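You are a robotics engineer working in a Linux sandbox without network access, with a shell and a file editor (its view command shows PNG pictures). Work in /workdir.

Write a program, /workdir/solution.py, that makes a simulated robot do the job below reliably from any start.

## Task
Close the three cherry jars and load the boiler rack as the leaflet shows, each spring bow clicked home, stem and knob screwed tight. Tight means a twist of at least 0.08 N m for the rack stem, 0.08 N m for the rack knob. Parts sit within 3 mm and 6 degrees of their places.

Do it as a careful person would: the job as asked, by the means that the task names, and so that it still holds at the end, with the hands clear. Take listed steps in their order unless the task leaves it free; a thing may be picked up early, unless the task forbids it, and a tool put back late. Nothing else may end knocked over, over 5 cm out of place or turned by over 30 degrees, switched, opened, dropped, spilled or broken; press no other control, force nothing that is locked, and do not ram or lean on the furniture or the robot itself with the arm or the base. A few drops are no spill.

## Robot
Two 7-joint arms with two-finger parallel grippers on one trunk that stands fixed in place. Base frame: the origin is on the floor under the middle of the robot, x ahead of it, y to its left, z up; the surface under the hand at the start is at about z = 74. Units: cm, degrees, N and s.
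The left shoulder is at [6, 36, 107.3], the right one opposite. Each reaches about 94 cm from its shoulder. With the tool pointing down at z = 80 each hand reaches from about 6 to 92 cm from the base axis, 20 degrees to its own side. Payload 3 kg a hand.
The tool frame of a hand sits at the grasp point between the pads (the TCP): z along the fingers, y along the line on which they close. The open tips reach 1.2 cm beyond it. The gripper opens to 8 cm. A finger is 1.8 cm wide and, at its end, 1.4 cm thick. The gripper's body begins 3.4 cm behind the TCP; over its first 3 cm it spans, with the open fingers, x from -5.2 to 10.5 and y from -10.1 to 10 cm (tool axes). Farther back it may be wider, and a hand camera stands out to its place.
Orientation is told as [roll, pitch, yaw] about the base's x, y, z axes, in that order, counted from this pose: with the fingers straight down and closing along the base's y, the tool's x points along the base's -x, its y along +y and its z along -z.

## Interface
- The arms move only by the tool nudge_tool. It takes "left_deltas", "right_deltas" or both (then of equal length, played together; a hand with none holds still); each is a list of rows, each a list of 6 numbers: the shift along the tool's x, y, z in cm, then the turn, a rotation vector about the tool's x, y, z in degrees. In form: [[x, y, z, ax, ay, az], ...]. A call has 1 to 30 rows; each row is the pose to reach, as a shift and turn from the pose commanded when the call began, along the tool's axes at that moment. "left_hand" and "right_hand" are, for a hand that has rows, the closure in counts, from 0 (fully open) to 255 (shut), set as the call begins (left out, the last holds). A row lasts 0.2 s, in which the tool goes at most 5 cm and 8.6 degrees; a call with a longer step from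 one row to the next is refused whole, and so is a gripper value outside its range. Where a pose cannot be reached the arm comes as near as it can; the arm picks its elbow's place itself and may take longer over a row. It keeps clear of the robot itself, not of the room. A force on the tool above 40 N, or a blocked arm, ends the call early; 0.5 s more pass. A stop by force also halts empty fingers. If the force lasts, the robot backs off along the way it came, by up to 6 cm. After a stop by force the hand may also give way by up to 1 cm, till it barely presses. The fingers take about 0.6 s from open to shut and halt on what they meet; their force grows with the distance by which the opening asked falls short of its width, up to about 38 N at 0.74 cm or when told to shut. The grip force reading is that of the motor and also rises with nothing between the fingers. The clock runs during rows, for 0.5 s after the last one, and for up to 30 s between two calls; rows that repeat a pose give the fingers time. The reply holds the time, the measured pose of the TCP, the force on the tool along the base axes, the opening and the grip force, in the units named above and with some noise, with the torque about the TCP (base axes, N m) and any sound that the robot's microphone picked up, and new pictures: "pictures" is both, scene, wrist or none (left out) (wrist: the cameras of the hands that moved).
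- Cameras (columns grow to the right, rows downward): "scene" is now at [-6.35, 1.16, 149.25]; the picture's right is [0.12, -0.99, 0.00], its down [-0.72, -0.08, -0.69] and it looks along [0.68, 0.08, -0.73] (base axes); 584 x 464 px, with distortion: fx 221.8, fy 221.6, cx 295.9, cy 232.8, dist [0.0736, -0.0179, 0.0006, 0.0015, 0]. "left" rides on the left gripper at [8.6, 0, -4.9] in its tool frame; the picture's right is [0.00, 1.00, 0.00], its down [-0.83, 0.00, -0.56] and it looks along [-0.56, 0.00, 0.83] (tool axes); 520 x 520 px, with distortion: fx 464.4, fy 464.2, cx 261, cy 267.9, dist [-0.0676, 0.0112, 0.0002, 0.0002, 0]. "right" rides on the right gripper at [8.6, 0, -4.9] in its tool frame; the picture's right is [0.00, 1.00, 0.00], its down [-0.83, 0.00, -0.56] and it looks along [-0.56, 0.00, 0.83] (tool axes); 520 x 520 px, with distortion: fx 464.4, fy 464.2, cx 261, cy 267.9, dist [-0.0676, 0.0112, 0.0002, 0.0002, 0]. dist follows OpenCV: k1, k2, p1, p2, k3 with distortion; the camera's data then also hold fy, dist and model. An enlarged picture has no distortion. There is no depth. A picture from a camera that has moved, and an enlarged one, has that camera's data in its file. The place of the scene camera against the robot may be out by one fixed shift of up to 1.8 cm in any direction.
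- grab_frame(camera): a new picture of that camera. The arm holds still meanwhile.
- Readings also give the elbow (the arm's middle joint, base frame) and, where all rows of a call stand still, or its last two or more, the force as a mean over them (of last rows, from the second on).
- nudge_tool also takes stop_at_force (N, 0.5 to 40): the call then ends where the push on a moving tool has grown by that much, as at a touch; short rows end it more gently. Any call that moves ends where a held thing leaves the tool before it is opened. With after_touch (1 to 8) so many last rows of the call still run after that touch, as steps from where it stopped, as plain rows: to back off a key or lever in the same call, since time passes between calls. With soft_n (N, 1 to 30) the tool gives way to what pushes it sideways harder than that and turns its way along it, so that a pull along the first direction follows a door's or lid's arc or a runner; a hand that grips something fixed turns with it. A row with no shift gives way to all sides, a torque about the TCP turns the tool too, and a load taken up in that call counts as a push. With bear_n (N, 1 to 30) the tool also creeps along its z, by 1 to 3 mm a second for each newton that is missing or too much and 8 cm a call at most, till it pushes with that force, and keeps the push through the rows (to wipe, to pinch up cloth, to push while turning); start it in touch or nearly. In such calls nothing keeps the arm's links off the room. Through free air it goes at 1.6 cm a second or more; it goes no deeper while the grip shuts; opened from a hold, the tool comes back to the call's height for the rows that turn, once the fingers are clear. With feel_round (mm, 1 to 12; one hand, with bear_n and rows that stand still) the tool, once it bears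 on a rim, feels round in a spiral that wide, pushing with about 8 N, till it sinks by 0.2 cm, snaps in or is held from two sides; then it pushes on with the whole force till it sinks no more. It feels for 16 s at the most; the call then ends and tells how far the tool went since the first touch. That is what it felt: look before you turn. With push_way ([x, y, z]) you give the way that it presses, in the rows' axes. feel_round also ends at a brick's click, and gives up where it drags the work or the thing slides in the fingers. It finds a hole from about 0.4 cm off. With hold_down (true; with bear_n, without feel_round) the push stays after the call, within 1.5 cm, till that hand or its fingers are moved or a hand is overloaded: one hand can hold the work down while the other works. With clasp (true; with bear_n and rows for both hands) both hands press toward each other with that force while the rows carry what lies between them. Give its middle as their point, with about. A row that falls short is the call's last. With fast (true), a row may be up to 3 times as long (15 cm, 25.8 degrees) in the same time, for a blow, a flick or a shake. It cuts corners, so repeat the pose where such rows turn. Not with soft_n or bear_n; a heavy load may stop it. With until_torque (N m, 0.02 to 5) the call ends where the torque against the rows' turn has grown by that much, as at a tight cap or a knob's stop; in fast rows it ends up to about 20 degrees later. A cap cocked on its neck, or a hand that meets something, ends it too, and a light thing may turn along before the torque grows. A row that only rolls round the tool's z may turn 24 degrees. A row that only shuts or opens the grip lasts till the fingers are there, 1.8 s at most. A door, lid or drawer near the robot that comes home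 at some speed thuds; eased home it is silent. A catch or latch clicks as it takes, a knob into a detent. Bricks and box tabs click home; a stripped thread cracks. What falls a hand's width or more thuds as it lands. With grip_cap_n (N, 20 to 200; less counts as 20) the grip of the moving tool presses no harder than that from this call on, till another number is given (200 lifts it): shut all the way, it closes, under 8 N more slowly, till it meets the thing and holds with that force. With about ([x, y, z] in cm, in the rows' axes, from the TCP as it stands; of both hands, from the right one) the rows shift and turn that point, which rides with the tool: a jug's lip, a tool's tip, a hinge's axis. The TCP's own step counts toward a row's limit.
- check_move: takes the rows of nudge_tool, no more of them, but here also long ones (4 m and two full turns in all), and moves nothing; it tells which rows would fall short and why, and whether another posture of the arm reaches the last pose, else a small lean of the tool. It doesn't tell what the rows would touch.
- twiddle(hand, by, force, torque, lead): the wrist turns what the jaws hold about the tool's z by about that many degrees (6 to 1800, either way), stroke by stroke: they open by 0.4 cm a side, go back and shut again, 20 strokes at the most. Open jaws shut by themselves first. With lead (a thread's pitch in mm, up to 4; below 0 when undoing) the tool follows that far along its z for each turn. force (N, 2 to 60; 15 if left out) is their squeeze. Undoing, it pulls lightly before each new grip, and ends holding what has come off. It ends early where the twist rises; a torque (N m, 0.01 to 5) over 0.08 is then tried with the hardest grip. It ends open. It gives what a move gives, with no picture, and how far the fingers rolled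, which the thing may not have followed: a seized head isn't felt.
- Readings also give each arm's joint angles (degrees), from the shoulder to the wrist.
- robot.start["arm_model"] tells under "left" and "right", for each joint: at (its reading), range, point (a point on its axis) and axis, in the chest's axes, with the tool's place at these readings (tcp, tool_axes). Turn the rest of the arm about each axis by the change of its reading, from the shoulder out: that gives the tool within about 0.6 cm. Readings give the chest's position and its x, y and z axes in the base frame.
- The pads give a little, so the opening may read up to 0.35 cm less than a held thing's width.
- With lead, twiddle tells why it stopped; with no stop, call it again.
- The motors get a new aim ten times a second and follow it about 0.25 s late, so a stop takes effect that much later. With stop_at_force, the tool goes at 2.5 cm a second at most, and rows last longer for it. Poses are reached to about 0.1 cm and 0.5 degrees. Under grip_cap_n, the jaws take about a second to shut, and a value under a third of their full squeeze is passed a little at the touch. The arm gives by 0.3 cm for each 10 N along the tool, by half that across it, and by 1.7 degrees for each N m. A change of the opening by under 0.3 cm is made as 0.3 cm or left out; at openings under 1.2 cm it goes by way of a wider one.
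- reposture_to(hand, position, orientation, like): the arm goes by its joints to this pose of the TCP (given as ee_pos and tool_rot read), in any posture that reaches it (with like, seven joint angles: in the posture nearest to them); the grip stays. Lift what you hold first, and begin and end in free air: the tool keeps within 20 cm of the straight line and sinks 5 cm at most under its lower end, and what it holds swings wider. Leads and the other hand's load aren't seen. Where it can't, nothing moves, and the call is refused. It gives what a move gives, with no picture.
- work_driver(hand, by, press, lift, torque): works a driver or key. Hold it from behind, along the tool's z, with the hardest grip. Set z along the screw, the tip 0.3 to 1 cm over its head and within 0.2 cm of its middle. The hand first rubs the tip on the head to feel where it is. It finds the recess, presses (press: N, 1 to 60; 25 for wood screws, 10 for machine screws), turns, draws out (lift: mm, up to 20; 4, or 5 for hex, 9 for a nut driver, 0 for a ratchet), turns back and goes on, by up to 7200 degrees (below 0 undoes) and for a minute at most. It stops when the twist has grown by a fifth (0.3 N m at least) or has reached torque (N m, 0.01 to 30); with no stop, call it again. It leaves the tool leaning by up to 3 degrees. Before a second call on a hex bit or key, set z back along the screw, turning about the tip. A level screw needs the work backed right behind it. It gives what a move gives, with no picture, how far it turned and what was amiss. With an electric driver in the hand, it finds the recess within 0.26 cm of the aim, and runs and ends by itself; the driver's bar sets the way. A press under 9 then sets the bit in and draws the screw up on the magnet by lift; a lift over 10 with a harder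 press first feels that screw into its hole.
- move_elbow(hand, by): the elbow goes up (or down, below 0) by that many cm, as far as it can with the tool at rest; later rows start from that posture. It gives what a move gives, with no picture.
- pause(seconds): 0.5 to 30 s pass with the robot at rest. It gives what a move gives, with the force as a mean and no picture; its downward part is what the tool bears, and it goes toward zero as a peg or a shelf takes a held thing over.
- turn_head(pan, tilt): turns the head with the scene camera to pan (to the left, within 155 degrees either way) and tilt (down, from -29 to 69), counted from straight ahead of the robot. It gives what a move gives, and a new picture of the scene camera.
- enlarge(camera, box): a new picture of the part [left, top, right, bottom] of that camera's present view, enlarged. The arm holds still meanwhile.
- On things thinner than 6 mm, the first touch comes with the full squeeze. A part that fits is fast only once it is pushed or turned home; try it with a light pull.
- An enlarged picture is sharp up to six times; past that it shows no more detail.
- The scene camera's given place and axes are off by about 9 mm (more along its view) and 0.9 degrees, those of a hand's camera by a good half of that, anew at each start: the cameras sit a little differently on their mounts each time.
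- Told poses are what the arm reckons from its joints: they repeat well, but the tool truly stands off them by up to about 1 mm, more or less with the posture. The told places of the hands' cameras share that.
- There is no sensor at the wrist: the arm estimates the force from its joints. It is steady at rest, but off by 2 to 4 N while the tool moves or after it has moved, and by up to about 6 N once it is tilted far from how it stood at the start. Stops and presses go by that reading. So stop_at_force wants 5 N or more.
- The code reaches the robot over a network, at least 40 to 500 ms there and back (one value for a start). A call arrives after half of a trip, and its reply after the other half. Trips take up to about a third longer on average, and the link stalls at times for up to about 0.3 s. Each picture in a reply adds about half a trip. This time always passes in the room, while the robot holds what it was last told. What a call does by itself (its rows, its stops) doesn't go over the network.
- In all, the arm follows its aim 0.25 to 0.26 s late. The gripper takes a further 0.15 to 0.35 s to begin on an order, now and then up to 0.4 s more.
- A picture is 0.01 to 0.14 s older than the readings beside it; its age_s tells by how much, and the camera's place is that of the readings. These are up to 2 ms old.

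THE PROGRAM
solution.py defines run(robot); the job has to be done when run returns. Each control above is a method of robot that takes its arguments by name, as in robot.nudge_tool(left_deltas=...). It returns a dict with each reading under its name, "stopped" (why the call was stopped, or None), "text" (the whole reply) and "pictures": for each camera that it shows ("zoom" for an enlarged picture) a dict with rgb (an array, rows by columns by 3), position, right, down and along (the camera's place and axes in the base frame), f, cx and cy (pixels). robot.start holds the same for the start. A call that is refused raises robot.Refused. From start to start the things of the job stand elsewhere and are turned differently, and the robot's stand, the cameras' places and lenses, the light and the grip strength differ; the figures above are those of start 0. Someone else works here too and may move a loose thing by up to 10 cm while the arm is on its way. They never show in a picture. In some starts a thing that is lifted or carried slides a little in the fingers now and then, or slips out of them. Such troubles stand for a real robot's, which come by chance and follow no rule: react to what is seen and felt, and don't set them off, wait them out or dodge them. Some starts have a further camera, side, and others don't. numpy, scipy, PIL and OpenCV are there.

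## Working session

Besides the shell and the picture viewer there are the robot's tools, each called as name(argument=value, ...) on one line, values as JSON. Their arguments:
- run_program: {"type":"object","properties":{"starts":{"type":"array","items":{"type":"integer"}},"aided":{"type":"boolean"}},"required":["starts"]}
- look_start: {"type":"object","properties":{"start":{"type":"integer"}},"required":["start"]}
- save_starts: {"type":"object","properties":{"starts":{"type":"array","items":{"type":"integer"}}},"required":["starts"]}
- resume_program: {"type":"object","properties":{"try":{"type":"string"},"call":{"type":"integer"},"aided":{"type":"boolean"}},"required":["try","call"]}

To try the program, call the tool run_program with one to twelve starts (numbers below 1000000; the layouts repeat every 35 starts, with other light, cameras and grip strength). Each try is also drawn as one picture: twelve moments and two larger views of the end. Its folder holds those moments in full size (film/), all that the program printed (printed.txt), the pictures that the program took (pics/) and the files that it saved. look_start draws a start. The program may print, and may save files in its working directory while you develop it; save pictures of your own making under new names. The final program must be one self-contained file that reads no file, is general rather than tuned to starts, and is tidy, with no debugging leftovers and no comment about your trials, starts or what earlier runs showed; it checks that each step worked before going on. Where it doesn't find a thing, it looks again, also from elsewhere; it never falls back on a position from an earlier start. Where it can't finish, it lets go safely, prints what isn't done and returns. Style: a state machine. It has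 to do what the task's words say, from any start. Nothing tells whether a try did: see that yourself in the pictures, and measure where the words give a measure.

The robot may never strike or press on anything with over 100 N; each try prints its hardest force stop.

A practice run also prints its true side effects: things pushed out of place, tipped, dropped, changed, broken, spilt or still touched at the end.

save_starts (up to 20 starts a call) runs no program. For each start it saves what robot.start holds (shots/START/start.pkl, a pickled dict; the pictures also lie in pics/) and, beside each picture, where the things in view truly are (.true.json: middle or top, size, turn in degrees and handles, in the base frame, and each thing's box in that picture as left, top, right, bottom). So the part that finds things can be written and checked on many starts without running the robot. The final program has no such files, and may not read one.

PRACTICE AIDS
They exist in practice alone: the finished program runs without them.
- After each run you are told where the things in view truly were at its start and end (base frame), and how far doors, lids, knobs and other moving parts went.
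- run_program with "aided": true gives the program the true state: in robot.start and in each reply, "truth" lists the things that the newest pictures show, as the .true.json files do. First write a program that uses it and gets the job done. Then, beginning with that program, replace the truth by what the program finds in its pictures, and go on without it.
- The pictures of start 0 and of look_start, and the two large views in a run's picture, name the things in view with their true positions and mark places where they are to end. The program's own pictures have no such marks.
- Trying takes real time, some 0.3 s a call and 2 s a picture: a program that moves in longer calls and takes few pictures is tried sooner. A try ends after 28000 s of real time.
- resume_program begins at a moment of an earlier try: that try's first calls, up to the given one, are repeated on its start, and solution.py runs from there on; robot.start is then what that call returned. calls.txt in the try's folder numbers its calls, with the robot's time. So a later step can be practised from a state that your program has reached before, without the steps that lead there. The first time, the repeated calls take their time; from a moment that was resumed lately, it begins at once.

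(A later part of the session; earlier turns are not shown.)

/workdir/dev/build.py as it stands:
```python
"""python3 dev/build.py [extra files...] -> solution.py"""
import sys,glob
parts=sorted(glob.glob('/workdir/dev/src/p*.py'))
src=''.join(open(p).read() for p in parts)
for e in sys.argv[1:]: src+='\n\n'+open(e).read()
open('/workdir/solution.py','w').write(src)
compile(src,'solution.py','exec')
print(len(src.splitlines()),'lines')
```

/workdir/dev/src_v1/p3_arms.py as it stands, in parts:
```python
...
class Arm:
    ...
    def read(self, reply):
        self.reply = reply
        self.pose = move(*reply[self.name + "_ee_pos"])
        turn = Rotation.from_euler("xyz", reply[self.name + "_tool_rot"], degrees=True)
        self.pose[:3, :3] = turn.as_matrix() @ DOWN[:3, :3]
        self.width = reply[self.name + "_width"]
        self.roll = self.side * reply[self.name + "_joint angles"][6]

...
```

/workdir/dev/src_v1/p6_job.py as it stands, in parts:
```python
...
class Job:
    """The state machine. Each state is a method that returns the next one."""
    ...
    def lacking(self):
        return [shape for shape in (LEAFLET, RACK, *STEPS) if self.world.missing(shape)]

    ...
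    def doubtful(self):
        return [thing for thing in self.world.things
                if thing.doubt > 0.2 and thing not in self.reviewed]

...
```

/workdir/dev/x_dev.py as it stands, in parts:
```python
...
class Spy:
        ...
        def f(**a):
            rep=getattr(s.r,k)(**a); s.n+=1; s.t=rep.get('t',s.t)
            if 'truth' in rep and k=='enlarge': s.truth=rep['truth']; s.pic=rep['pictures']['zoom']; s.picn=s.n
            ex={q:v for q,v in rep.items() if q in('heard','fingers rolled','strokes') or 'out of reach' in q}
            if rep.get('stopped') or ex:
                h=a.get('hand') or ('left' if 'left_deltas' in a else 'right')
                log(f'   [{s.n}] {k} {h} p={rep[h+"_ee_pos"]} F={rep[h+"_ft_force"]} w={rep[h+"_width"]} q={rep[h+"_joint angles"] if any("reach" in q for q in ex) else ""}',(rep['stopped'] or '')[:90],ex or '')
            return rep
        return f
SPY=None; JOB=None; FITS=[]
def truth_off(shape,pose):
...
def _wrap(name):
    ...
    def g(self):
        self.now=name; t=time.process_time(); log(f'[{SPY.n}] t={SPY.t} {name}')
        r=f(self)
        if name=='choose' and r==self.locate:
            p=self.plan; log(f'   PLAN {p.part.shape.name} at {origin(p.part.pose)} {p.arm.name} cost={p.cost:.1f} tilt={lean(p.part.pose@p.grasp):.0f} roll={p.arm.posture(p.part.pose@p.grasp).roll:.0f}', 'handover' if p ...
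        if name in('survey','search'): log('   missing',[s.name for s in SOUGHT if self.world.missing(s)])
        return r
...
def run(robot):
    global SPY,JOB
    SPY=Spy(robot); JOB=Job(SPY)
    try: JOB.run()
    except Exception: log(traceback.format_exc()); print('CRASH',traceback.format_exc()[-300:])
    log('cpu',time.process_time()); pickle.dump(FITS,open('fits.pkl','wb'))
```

View /workdir/runs/030_start3/film.png

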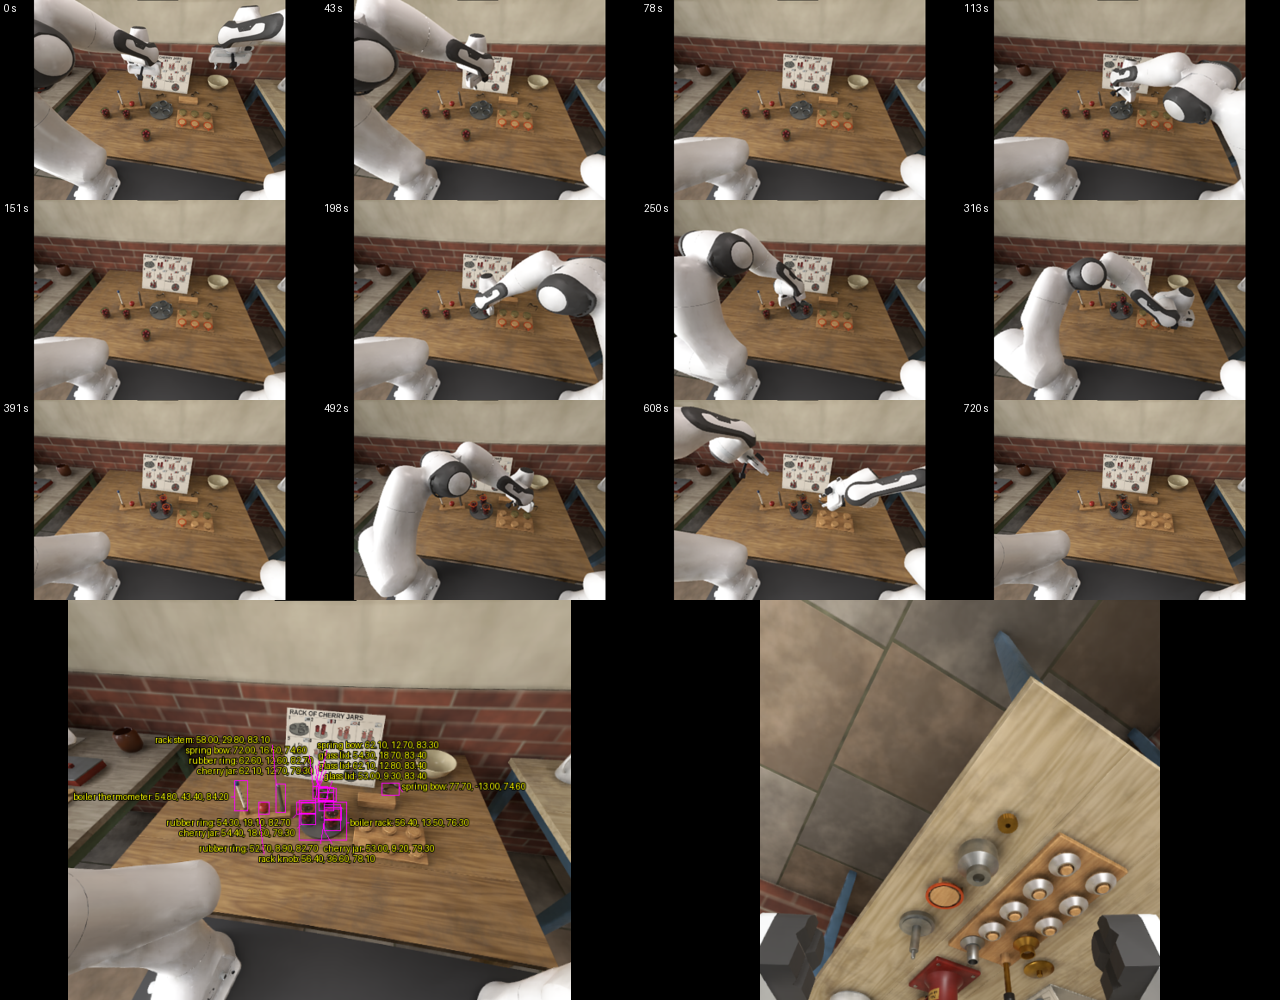

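```bash
cd /workdir; python3 - <<'E'
s=open('dev/x_dev.py').read()
s=s.replace("""            ex={q:v""","""            if 'left_ee_pos' in rep: CALLS.append((s.n,k,JOB.now if JOB else '',{q:rep[q] for q in rep if q.split('_')[0] in('left','right','t')}))
            ex={q:v""")
s=s.replace("SPY=None; JOB=None; FITS=[]","""SPY=None; JOB=None; FITS=[]; CALLS=[]; WORLDS=[]
def dump_world():
    T=JOB.world.things
    WORLDS.append(dict(n=SPY.n,things=[(t.shape.name,t.pose,t.doubt,t.done,T.index(t.carrier) if t.carrier in T else getattr(t.carrier,'name',None)) for t in T],errors=[a.camera_error for a in JOB.arms]))""")
s=s.replace("        r=f(self)\n","        if name=='choose': dump_world()\n        r=f(self)\n")
s=s.replace("pickle.dump(FITS,open('fits.pkl','wb'))","pickle.dump(FITS,open('fits.pkl','wb')); pickle.dump(dict(calls=CALLS,worlds=WORLDS,start={k:v for k,v in robot.start.items() if k!='truth'}),open('calls.pkl','wb'))")
open('dev/x_dev.py','w').write(s)
open('dev/x_survey.py','w').write('''
_ch=Job.choose
def choose(self):
    if not self.lacking() and not self.uncalibrated and not self.doubtful() or self.rounds>25:
        dump_world(); t=self.planner.table; pickle.dump((t.logs.astype(np.float16),t.camera,t.focal,t.centre),open('table.pkl','wb')); return None
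    return _ch(self)
Job.choose=choose
Job.report=lambda self:None
''')
E
python3 dev/build.py dev/x_dev.py dev/x_survey.py
```

```text
1686 lines
```

run_program(starts=[35,36,37,38,39,40,41,42,43,44], aided=true)

```text
start 35: the program ran to its end; ended at 165 s after 54 calls; force stops 0; side effects: none; picture: runs/031_start35/film.png
truly, at the start (base frame, cm): boiler rack middle [57.9, 3.7, 76.3], turned 179.0 degrees; cherry jar middle [42.1, 38.7, 78.1], turned -177.0 degrees; rubber ring middle [47.9, -14.9, 76.5], turned 175.0 degrees; glass lid middle [56.8, -15.7, 77.0], turned -95.0 degrees; cherry jar middle [41.5, 15.7, 78.1], turned -62.0 degrees; rubber ring middle [47.2, -23.4, 76.5], turned 175.0 degrees; glass lid middle [56.1, -24.1, 77.0], turned -95.0 degrees; cherry jar middle [53.3, 35.5, 78.1], turned -82.0 degrees; rubber ring middle [46.5, -31.9, 76.5], turned 175.0 degrees; glass lid middle [55.4, -32.6, 77.0], turned -95.0 degrees; boiler thermometer middle [72.4, 37.5, 84.2], turned -119.0 degrees; spring bow middle [71.2, -37.6, 74.6], turned 117.0 degrees; spring bow middle [74.9, -2.1, 74.6], turned -107.0 degrees; spring bow middle [77.6, -26.1, 74.6], turned 42.0 degrees; rack stem middle [65.6, 25.3, 83.1], turned -119.0 degrees; rack knob middle [69.0, 31.4, 78.1], turned -119.0 degrees
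truly, at the end (base frame, cm): boiler rack middle [57.9, 3.7, 76.3], turned 179.0 degrees; cherry jar middle [42.1, 38.7, 78.1], turned -177.0 degrees; rubber ring middle [47.9, -14.9, 76.5], turned 175.0 degrees; glass lid middle [56.8, -15.7, 77.0], turned -95.0 degrees; cherry jar middle [41.5, 15.7, 78.1], turned -62.0 degrees; rubber ring middle [47.2, -23.4, 76.5], turned 175.0 degrees; glass lid middle [56.1, -24.1, 77.0], turned -95.0 degrees; cherry jar middle [53.3, 35.5, 78.1], turned -82.0 degrees; rubber ring middle [46.5, -31.9, 76.5], turned 175.0 degrees; boiler thermometer middle [72.4, 37.5, 84.2], turned -119.0 degrees; spring bow middle [71.2, -37.6, 74.6], turned 117.0 degrees; spring bow middle [74.9, -2.1, 74.6], turned -107.0 degrees; spring bow middle [77.6, -26.1, 74.6], turned 42.0 degrees; rack stem middle [65.6, 25.3, 83.1], turned -119.0 degrees; rack knob middle [69.0, 31.4, 78.1], turned -119.0 degrees; stem holder middle [69.0, 31.4, 76.2], turned -119.0 degrees

start 36: the program ran to its end; ended at 254 s after 82 calls; force stops 0; side effects: none; picture: runs/031_start36/film.png
truly, at the start (base frame, cm): boiler rack middle [61.4, 6.9, 76.3], turned 97.0 degrees; cherry jar middle [55.4, 39.1, 78.1], turned 10.0 degrees; rubber ring middle [50.2, -10.2, 76.5], turned 158.0 degrees; glass lid middle [58.5, -13.6, 77.0], turned -112.0 degrees; cherry jar middle [63.3, 27.9, 78.1], turned -168.0 degrees; rubber ring middle [47.0, -18.0, 76.5], turned 158.0 degrees; glass lid middle [55.2, -21.4, 77.0], turned -112.0 degrees; cherry jar middle [81.9, 28.8, 78.1], turned -8.0 degrees; rubber ring middle [43.8, -25.9, 76.5], turned 158.0 degrees; glass lid middle [52.0, -29.3, 77.0], turned -112.0 degrees; boiler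 thermometer middle [74.0, 37.0, 84.2], turned -90.0 degrees; spring bow middle [81.9, -2.0, 74.6], turned 121.0 degrees; spring bow middle [53.3, -39.9, 74.6], turned 33.0 degrees; spring bow middle [86.4, -19.5, 74.6], turned -137.0 degrees; rack stem middle [74.0, 23.0, 83.1], turned -90.0 degrees; rack knob middle [74.0, 30.0, 78.1], turned -90.0 degrees
truly, at the end (base frame, cm): boiler rack middle [61.4, 6.9, 76.3], turned 97.0 degrees; cherry jar middle [55.4, 39.1, 78.1], turned 10.0 degrees; rubber ring middle [50.2, -10.2, 76.5], turned 158.0 degrees; cherry jar middle [63.3, 27.9, 78.1], turned -168.0 degrees; rubber ring middle [47.0, -18.0, 76.5], turned 158.0 degrees; glass lid middle [55.2, -21.4, 77.0], turned -112.0 degrees; cherry jar middle [81.9, 28.8, 78.1], turned -8.0 degrees; rubber ring middle [43.8, -25.9, 76.5], turned 158.0 degrees; glass lid middle [52.0, -29.3, 77.0], turned -112.0 degrees; boiler thermometer middle [74.0, 37.0, 84.2], turned -90.0 degrees; spring bow middle [81.9, -2.0, 74.6], turned 121.0 degrees; spring bow middle [53.3, -39.9, 74.6], turned 33.0 degrees; spring bow middle [86.4, -19.5, 74.6], turned -137.0 degrees; rack stem middle [74.0, 23.0, 83.1], turned -90.0 degrees; rack knob middle [74.0, 30.0, 78.1], turned -90.0 degrees; stem holder middle [74.0, 30.0, 76.2], turned -90.0 degrees

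start 37: the program ran to its end; ended at 181 s after 62 calls; force stops 0; side effects: none; picture: runs/031_start37/film.png
truly, at the start (base frame, cm): boiler rack middle [55.5, 5.4, 76.3], turned 171.0 degrees; cherry jar middle [59.7, 30.5, 78.1], turned 168.0 degrees; rubber ring middle [48.1, -16.6, 76.5], turned -152.0 degrees; glass lid middle [55.9, -12.3, 77.0], turned -62.0 degrees; cherry jar middle [67.6, 24.4, 78.1], turned 91.0 degrees; rubber ring middle [52.1, -24.0, 76.5], turned -152.0 degrees; glass lid middle [59.9, -19.8, 77.0], turned -62.0 degrees; cherry jar middle [38.7, 19.6, 78.1], turned 110.0 degrees; rubber ring middle [56.1, -31.5, 76.5], turned -152.0 degrees; glass lid middle [64.0, -27.3, 77.0], turned -62.0 degrees; boiler thermometer middle [76.4, 25.2, 84.2], turned -92.0 degrees; spring bow middle [78.5, -1.8, 74.6], turned -144.0 degrees; spring bow middle [92.9, -32.9, 74.6], turned 8.0 degrees; spring bow middle [69.9, -43.0, 74.6], turned -141.0 degrees; rack stem middle [76.0, 11.2, 83.1], turned -92.0 degrees; rack knob middle [76.2, 18.2, 78.1], turned -92.0 degrees
truly, at the end (base frame, cm): boiler rack middle [47.7, 7.7, 76.3], turned 170.0 degrees; cherry jar middle [59.7, 30.5, 78.1], turned 168.0 degrees; rubber ring middle [48.1, -16.6, 76.5], turned -152.0 degrees; glass lid middle [55.9, -12.3, 77.0], turned -62.0 degrees; cherry jar middle [67.6, 24.4, 78.1], turned 91.0 degrees; rubber ring middle [52.1, -24.0, 76.5], turned -152.0 degrees; cherry jar middle [38.7, 19.6, 78.1], turned 110.0 degrees; rubber ring middle [56.1, -31.5, 76.5], turned -152.0 degrees; boiler thermometer middle [76.4, 25.2, 84.2], turned -92.0 degrees; spring bow middle [78.5, -1.8, 74.6], turned -144.0 degrees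; spring bow middle [92.9, -32.9, 74.6], turned 8.0 degrees; spring bow middle [69.9, -43.0, 74.6], turned -141.0 degrees; rack stem middle [76.0, 11.2, 83.1], turned -92.0 degrees; rack knob middle [76.2, 18.2, 78.1], turned -92.0 degrees; stem holder middle [76.2, 18.2, 76.2], turned -92.0 degrees

start 38: the program ran to its end; ended at 177 s after 55 calls; force stops 0; side effects: none; picture: runs/031_start38/film.png
truly, at the start (base frame, cm): boiler rack middle [56.4, 13.5, 76.3], turned -99.0 degrees; cherry jar middle [31.4, 19.0, 78.1], turned -170.0 degrees; rubber ring middle [45.3, -2.9, 76.5], turned 178.0 degrees; glass lid middle [54.2, -3.1, 77.0], turned -92.0 degrees; cherry jar middle [46.0, 37.2, 78.1], turned -82.0 degrees; rubber ring middle [45.1, -11.4, 76.5], turned 178.0 degrees; glass lid middle [54.0, -11.6, 77.0], turned -92.0 degrees; cherry jar middle [45.1, 52.5, 78.1], turned -90.0 degrees; rubber ring middle [44.8, -19.9, 76.5], turned 178.0 degrees; glass lid middle [53.7, -20.1, 77.0], turned -92.0 degrees; boiler thermometer middle [54.8, 43.4, 84.2], turned -77.0 degrees; spring bow middle [72.0, 16.6, 74.6], turned 115.0 degrees; spring bow middle [65.2, -26.0, 74.6], turned 59.0 degrees; spring bow middle [77.7, -13.0, 74.6], turned 141.0 degrees; rack stem middle [58.0, 29.8, 83.1], turned -77.0 degrees; rack knob middle [56.4, 36.6, 78.1], turned -77.0 degrees
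truly, at the end (base frame, cm): boiler rack middle [56.4, 13.5, 76.3], turned -99.0 degrees; cherry jar middle [31.4, 19.0, 78.1], turned -170.0 degrees; rubber ring middle [45.3, -2.9, 76.5], turned 178.0 degrees; glass lid middle [54.2, -3.1, 77.0], turned -92.0 degrees; cherry jar middle [46.0, 37.2, 78.1], turned -82.0 degrees; rubber ring middle [45.1, -11.4, 76.5], turned 178.0 degrees; glass lid middle [54.0, -11.6, 77.0], turned -92.0 degrees; cherry jar middle [45.1, 52.5, 78.1], turned -90.0 degrees; rubber ring middle [44.8, -19.9, 76.5], turned 178.0 degrees; glass lid middle [53.7, -20.1, 77.0], turned -92.0 degrees; boiler thermometer middle [54.8, 43.4, 84.2], turned -77.0 degrees; spring bow middle [72.0, 16.6, 74.6], turned 115.0 degrees; spring bow middle [65.2, -26.0, 74.6], turned 59.0 degrees; spring bow middle [77.7, -13.0, 74.6], turned 141.0 degrees; rack stem middle [58.0, 29.8, 83.1], turned -77.0 degrees; rack knob middle [56.4, 36.6, 78.1], turned -77.0 degrees

start 39: the program ran to its end; ended at 237 s after 75 calls; force stops 0; side effects: none; picture: runs/031_start39/film.png
truly, at the start (base frame, cm): boiler rack middle [64.5, -3.9, 76.3], turned -18.0 degrees; cherry jar middle [41.0, 16.9, 78.1], turned 133.0 degrees; rubber ring middle [45.3, -26.5, 76.5], turned 172.0 degrees; glass lid middle [54.1, -27.8, 77.0], turned -98.0 degrees; cherry jar middle [77.1, 32.0, 78.1], turned -29.0 degrees; rubber ring middle [44.1, -34.9, 76.5], turned 172.0 degrees; glass lid middle [52.9, -36.2, 77.0], turned -98.0 degrees; cherry jar middle [76.9, 16.3, 78.1], turned 51.0 degrees; rubber ring middle [42.9, -43.4, 76.5], turned 172.0 degrees; glass lid middle [51.7, -44.6, 77.0], turned -98.0 degrees; boiler thermometer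 middle [60.6, 29.9, 84.2], turned -106.0 degrees; spring bow middle [75.5, -26.5, 74.6], turned 103.0 degrees; spring bow middle [66.9, -43.4, 74.6], turned -158.0 degrees; spring bow middle [68.8, -18.6, 74.6], turned 178.0 degrees; rack stem middle [56.6, 16.4, 83.1], turned -106.0 degrees; rack knob middle [58.6, 23.1, 78.1], turned -106.0 degrees
truly, at the end (base frame, cm): boiler rack middle [65.9, 2.9, 76.3], turned -16.0 degrees; cherry jar middle [41.0, 16.9, 78.1], turned 133.0 degrees; rubber ring middle [45.3, -26.5, 76.5], turned 172.0 degrees; glass lid middle [54.1, -27.8, 77.0], turned -98.0 degrees; cherry jar middle [77.1, 32.0, 78.1], turned -29.0 degrees; rubber ring middle [44.1, -34.9, 76.5], turned 172.0 degrees; glass lid middle [52.9, -36.2, 77.0], turned -98.0 degrees; cherry jar middle [76.9, 16.3, 78.1], turned 51.0 degrees; rubber ring middle [42.9, -43.4, 76.5], turned 172.0 degrees; glass lid middle [51.7, -44.6, 77.0], turned -98.0 degrees; boiler thermometer middle [60.6, 29.9, 84.2], turned -106.0 degrees; spring bow middle [75.5, -26.5, 74.6], turned 103.0 degrees; spring bow middle [66.9, -43.4, 74.6], turned -158.0 degrees; spring bow middle [68.8, -18.6, 74.6], turned 178.0 degrees; rack stem middle [56.6, 16.4, 83.1], turned -106.0 degrees; rack knob middle [58.6, 23.1, 78.1], turned -106.0 degrees

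start 40: the program ran to its end; ended at 196 s after 68 calls; force stops 0; side effects: none; picture: runs/031_start40/film.png
truly, at the start (base frame, cm): boiler rack middle [64.9, 14.2, 76.3], turned -164.0 degrees; cherry jar middle [80.7, 48.6, 78.1], turned 94.0 degrees; rubber ring middle [50.2, -8.4, 76.5], turned -171.0 degrees; glass lid middle [59.0, -7.1, 77.0], turned -81.0 degrees; cherry jar middle [53.0, 40.9, 78.1], turned 176.0 degrees; rubber ring middle [51.5, -16.8, 76.5], turned -171.0 degrees; glass lid middle [60.3, -15.5, 77.0], turned -81.0 degrees; cherry jar middle [45.9, 13.6, 78.1], turned -156.0 degrees; rubber ring middle [52.8, -25.2, 76.5], turned -171.0 degrees; glass lid middle [61.7, -23.9, 77.0], turned -81.0 degrees; boiler thermometer middle [66.9, 50.0, 84.2], turned -78.0 degrees; spring bow middle [80.7, -3.2, 74.6], turned -96.0 degrees; spring bow middle [78.8, -21.1, 74.6], turned 10.0 degrees; spring bow middle [86.7, -12.8, 74.6], turned 24.0 degrees; rack stem middle [69.8, 36.3, 83.1], turned -78.0 degrees; rack knob middle [68.3, 43.2, 78.1], turned -78.0 degrees
truly, at the end (base frame, cm): boiler rack middle [64.9, 14.2, 76.3], turned -164.0 degrees; cherry jar middle [80.7, 48.6, 78.1], turned 94.0 degrees; rubber ring middle [50.2, -8.4, 76.5], turned -171.0 degrees; cherry jar middle [53.0, 40.9, 78.1], turned 176.0 degrees; rubber ring middle [51.5, -16.8, 76.5], turned -171.0 degrees; cherry jar middle [45.9, 13.6, 78.1], turned -156.0 degrees; rubber ring middle [52.8, -25.2, 76.5], turned -171.0 degrees; boiler thermometer middle [66.9, 50.0, 84.2], turned -78.0 degrees; spring bow middle [80.7, -3.2, 74.6], turned -96.0 degrees; spring bow middle [78.8, -21.1, 74.6], turned 10.0 degrees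; spring bow middle [86.7, -12.8, 74.6], turned 24.0 degrees; rack stem middle [69.8, 36.3, 83.1], turned -78.0 degrees; rack knob middle [68.3, 43.2, 78.1], turned -78.0 degrees; stem holder middle [68.3, 43.2, 76.2], turned -78.0 degrees; leaflet middle [93.9, 15.1, 87.3], turned -92.0 degrees

start 41: the program ran to its end; ended at 147 s after 52 calls; force stops 0; side effects: none; picture: runs/031_start41/film.png
truly, at the start (base frame, cm): boiler rack middle [53.3, 22.2, 76.3], turned -62.0 degrees; cherry jar middle [74.5, 8.5, 78.1], turned -170.0 degrees; rubber ring middle [58.8, -3.5, 76.5], turned 180.0 degrees; glass lid middle [67.7, -3.5, 77.0], turned -90.0 degrees; cherry jar middle [63.3, 43.3, 78.1], turned -137.0 degrees; rubber ring middle [58.8, -12.0, 76.5], turned 180.0 degrees; glass lid middle [67.7, -12.0, 77.0], turned -90.0 degrees; cherry jar middle [73.7, 18.6, 78.1], turned 108.0 degrees; rubber ring middle [58.8, -20.5, 76.5], turned 180.0 degrees; glass lid middle [67.7, -20.5, 77.0], turned -90.0 degrees; boiler thermometer middle [76.5, 50.0, 84.2], turned -91.0 degrees; spring bow middle [81.7, -21.9, 74.6], turned 119.0 degrees; spring bow middle [50.1, 2.4, 74.6], turned 74.0 degrees; spring bow middle [65.8, -28.5, 74.6], turned -147.0 degrees; rack stem middle [76.3, 36.1, 83.1], turned -91.0 degrees; rack knob middle [76.4, 43.1, 78.1], turned -91.0 degrees
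truly, at the end (base frame, cm): boiler rack middle [53.3, 22.2, 76.3], turned -62.0 degrees; cherry jar middle [74.5, 8.5, 78.1], turned -170.0 degrees; rubber ring middle [58.8, -3.5, 76.5], turned 180.0 degrees; cherry jar middle [63.3, 43.3, 78.1], turned -137.0 degrees; rubber ring middle [58.8, -12.0, 76.5], turned 180.0 degrees; cherry jar middle [73.7, 18.6, 78.1], turned 108.0 degrees; rubber ring middle [58.8, -20.5, 76.5], turned 180.0 degrees; boiler thermometer middle [76.5, 50.0, 84.2], turned -91.0 degrees; spring bow middle [81.7, -21.9, 74.6], turned 119.0 degrees; spring bow middle [50.1, 2.4, 74.6], turned 74.0 degrees; spring bow middle [65.8, -28.5, 74.6], turned -147.0 degrees; rack stem middle [76.3, 36.1, 83.1], turned -91.0 degrees; rack knob middle [76.4, 43.1, 78.1], turned -91.0 degrees; stem holder middle [76.4, 43.1, 76.2], turned -91.0 degrees; leaflet middle [99.3, 17.6, 87.3], turned -104.0 degrees

start 42: the program ran to its end; ended at 155 s after 53 calls; force stops 0; side effects: none; picture: runs/031_start42/film.png
truly, at the start (base frame, cm): boiler rack middle [55.9, 10.7, 76.3], turned -153.0 degrees; cherry jar middle [51.0, 32.2, 78.1], turned 132.0 degrees; rubber ring middle [64.3, -11.5, 76.5], turned -175.0 degrees; glass lid middle [73.2, -10.8, 77.0], turned -85.0 degrees; cherry jar middle [76.1, 9.3, 78.1], turned -16.0 degrees; rubber ring middle [65.0, -20.0, 76.5], turned -175.0 degrees; glass lid middle [73.9, -19.2, 77.0], turned -85.0 degrees; cherry jar middle [85.8, 34.6, 78.1], turned 40.0 degrees; rubber ring middle [65.7, -28.4, 76.5], turned -175.0 degrees; glass lid middle [74.6, -27.7, 77.0], turned -85.0 degrees; boiler thermometer middle [73.1, 39.2, 84.2], turned -84.0 degrees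; spring bow middle [90.8, -24.8, 74.6], turned 39.0 degrees; spring bow middle [52.7, -12.9, 74.6], turned -84.0 degrees; spring bow middle [82.7, -0.8, 74.6], turned -33.0 degrees; rack stem middle [74.6, 25.3, 83.1], turned -84.0 degrees; rack knob middle [73.9, 32.3, 78.1], turned -84.0 degrees
truly, at the end (base frame, cm): boiler rack middle [55.9, 10.7, 76.3], turned -153.0 degrees; cherry jar middle [51.0, 32.2, 78.1], turned 132.0 degrees; rubber ring middle [64.3, -11.5, 76.5], turned -175.0 degrees; cherry jar middle [76.1, 9.3, 78.1], turned -16.0 degrees; rubber ring middle [65.0, -20.0, 76.5], turned -175.0 degrees; cherry jar middle [85.8, 34.6, 78.1], turned 40.0 degrees; rubber ring middle [65.7, -28.4, 76.5], turned -175.0 degrees; boiler thermometer middle [73.1, 39.2, 84.2], turned -84.0 degrees; spring bow middle [90.8, -24.8, 74.6], turned 39.0 degrees; spring bow middle [52.7, -12.9, 74.6], turned -84.0 degrees; spring bow middle [82.7, -0.8, 74.6], turned -33.0 degrees; rack stem middle [74.6, 25.3, 83.1], turned -84.0 degrees; rack knob middle [73.9, 32.3, 78.1], turned -84.0 degrees; stem holder middle [73.9, 32.3, 76.2], turned -84.0 degrees

start 43: the program ran to its end; ended at 153 s after 51 calls; force stops 0; side effects: none; picture: runs/031_start43/film.png
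truly, at the start (base frame, cm): boiler rack middle [54.8, 2.7, 76.3], turned -39.0 degrees; cherry jar middle [48.7, 25.8, 78.1], turned 56.0 degrees; rubber ring middle [49.0, -20.2, 76.5], turned -168.0 degrees; glass lid middle [57.8, -18.4, 77.0], turned -78.0 degrees; cherry jar middle [65.1, 20.7, 78.1], turned -6.0 degrees; rubber ring middle [50.8, -28.5, 76.5], turned -168.0 degrees; glass lid middle [59.5, -26.7, 77.0], turned -78.0 degrees; cherry jar middle [64.1, 34.7, 78.1], turned -30.0 degrees; rubber ring middle [52.6, -36.9, 76.5], turned -168.0 degrees; glass lid middle [61.3, -35.0, 77.0], turned -78.0 degrees; boiler thermometer middle [82.3, 35.1, 84.2], turned -111.0 degrees; spring bow middle [72.1, -25.2, 74.6], turned 96.0 degrees; spring bow middle [73.0, -40.7, 74.6], turned 44.0 degrees; spring bow middle [86.3, -29.5, 74.6], turned 80.0 degrees; rack stem middle [77.1, 22.0, 83.1], turned -111.0 degrees; rack knob middle [79.7, 28.6, 78.1], turned -111.0 degrees
truly, at the end (base frame, cm): boiler rack middle [54.8, 2.7, 76.3], turned -39.0 degrees; cherry jar middle [48.7, 25.8, 78.1], turned 56.0 degrees; rubber ring middle [49.0, -20.2, 76.5], turned -168.0 degrees; glass lid middle [57.8, -18.4, 77.0], turned -78.0 degrees; cherry jar middle [65.1, 20.7, 78.1], turned -6.0 degrees; rubber ring middle [50.8, -28.5, 76.5], turned -168.0 degrees; glass lid middle [59.5, -26.7, 77.0], turned -78.0 degrees; cherry jar middle [64.1, 34.7, 78.1], turned -30.0 degrees; rubber ring middle [52.6, -36.9, 76.5], turned -168.0 degrees; boiler thermometer middle [82.3, 35.1, 84.2], turned -111.0 degrees; spring bow middle [72.1, -25.2, 74.6], turned 96.0 degrees; spring bow middle [73.0, -40.7, 74.6], turned 44.0 degrees; spring bow middle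 [86.3, -29.5, 74.6], turned 80.0 degrees; rack stem middle [77.1, 22.0, 83.1], turned -111.0 degrees; rack knob middle [79.7, 28.6, 78.1], turned -111.0 degrees; stem holder middle [79.7, 28.6, 76.2], turned -111.0 degrees

start 44: the program ran to its end; ended at 172 s after 52 calls; force stops 0; side effects: none; picture: runs/031_start44/film.png
truly, at the start (base frame, cm): boiler rack middle [60.7, 6.4, 76.3], turned 78.0 degrees; cherry jar middle [57.8, 25.1, 78.1], turned 174.0 degrees; rubber ring middle [64.2, -14.1, 76.5], turned -176.0 degrees; glass lid middle [73.1, -13.5, 77.0], turned -86.0 degrees; cherry jar middle [53.3, 35.5, 78.1], turned -120.0 degrees; rubber ring middle [64.8, -22.6, 76.5], turned -176.0 degrees; glass lid middle [73.7, -21.9, 77.0], turned -86.0 degrees; cherry jar middle [68.8, 37.7, 78.1], turned -131.0 degrees; rubber ring middle [65.4, -31.1, 76.5], turned -176.0 degrees; glass lid middle [74.3, -30.4, 77.0], turned -86.0 degrees; boiler thermometer middle [87.9, 35.5, 84.2], turned -108.0 degrees; spring bow middle [54.0, -16.7, 74.6], turned 86.0 degrees; spring bow middle [79.2, -3.1, 74.6], turned -168.0 degrees; spring bow middle [78.6, 10.1, 74.6], turned 57.0 degrees; rack stem middle [83.5, 22.2, 83.1], turned -108.0 degrees; rack knob middle [85.7, 28.9, 78.1], turned -108.0 degrees
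truly, at the end (base frame, cm): boiler rack middle [60.7, 6.4, 76.3], turned 78.0 degrees; cherry jar middle [57.8, 25.1, 78.1], turned 174.0 degrees; rubber ring middle [64.2, -14.1, 76.5], turned -176.0 degrees; glass lid middle [73.1, -13.5, 77.0], turned -86.0 degrees; cherry jar middle [53.3, 35.5, 78.1], turned -120.0 degrees; rubber ring middle [64.8, -22.6, 76.5], turned -176.0 degrees; glass lid middle [73.7, -21.9, 77.0], turned -86.0 degrees; cherry jar middle [68.8, 37.7, 78.1], turned -131.0 degrees; rubber ring middle [65.4, -31.1, 76.5], turned -176.0 degrees; boiler thermometer middle [87.9, 35.5, 84.2], turned -108.0 degrees; spring bow middle [54.0, -16.7, 74.6], turned 86.0 degrees; spring bow middle [79.2, -3.1, 74.6], turned -168.0 degrees; spring bow middle [78.6, 10.1, 74.6], turned 57.0 degrees; rack stem middle [83.5, 22.2, 83.1], turned -108.0 degrees; rack knob middle [85.7, 28.9, 78.1], turned -108.0 degrees; stem holder middle [85.7, 28.9, 76.2], turned -108.0 degrees
```

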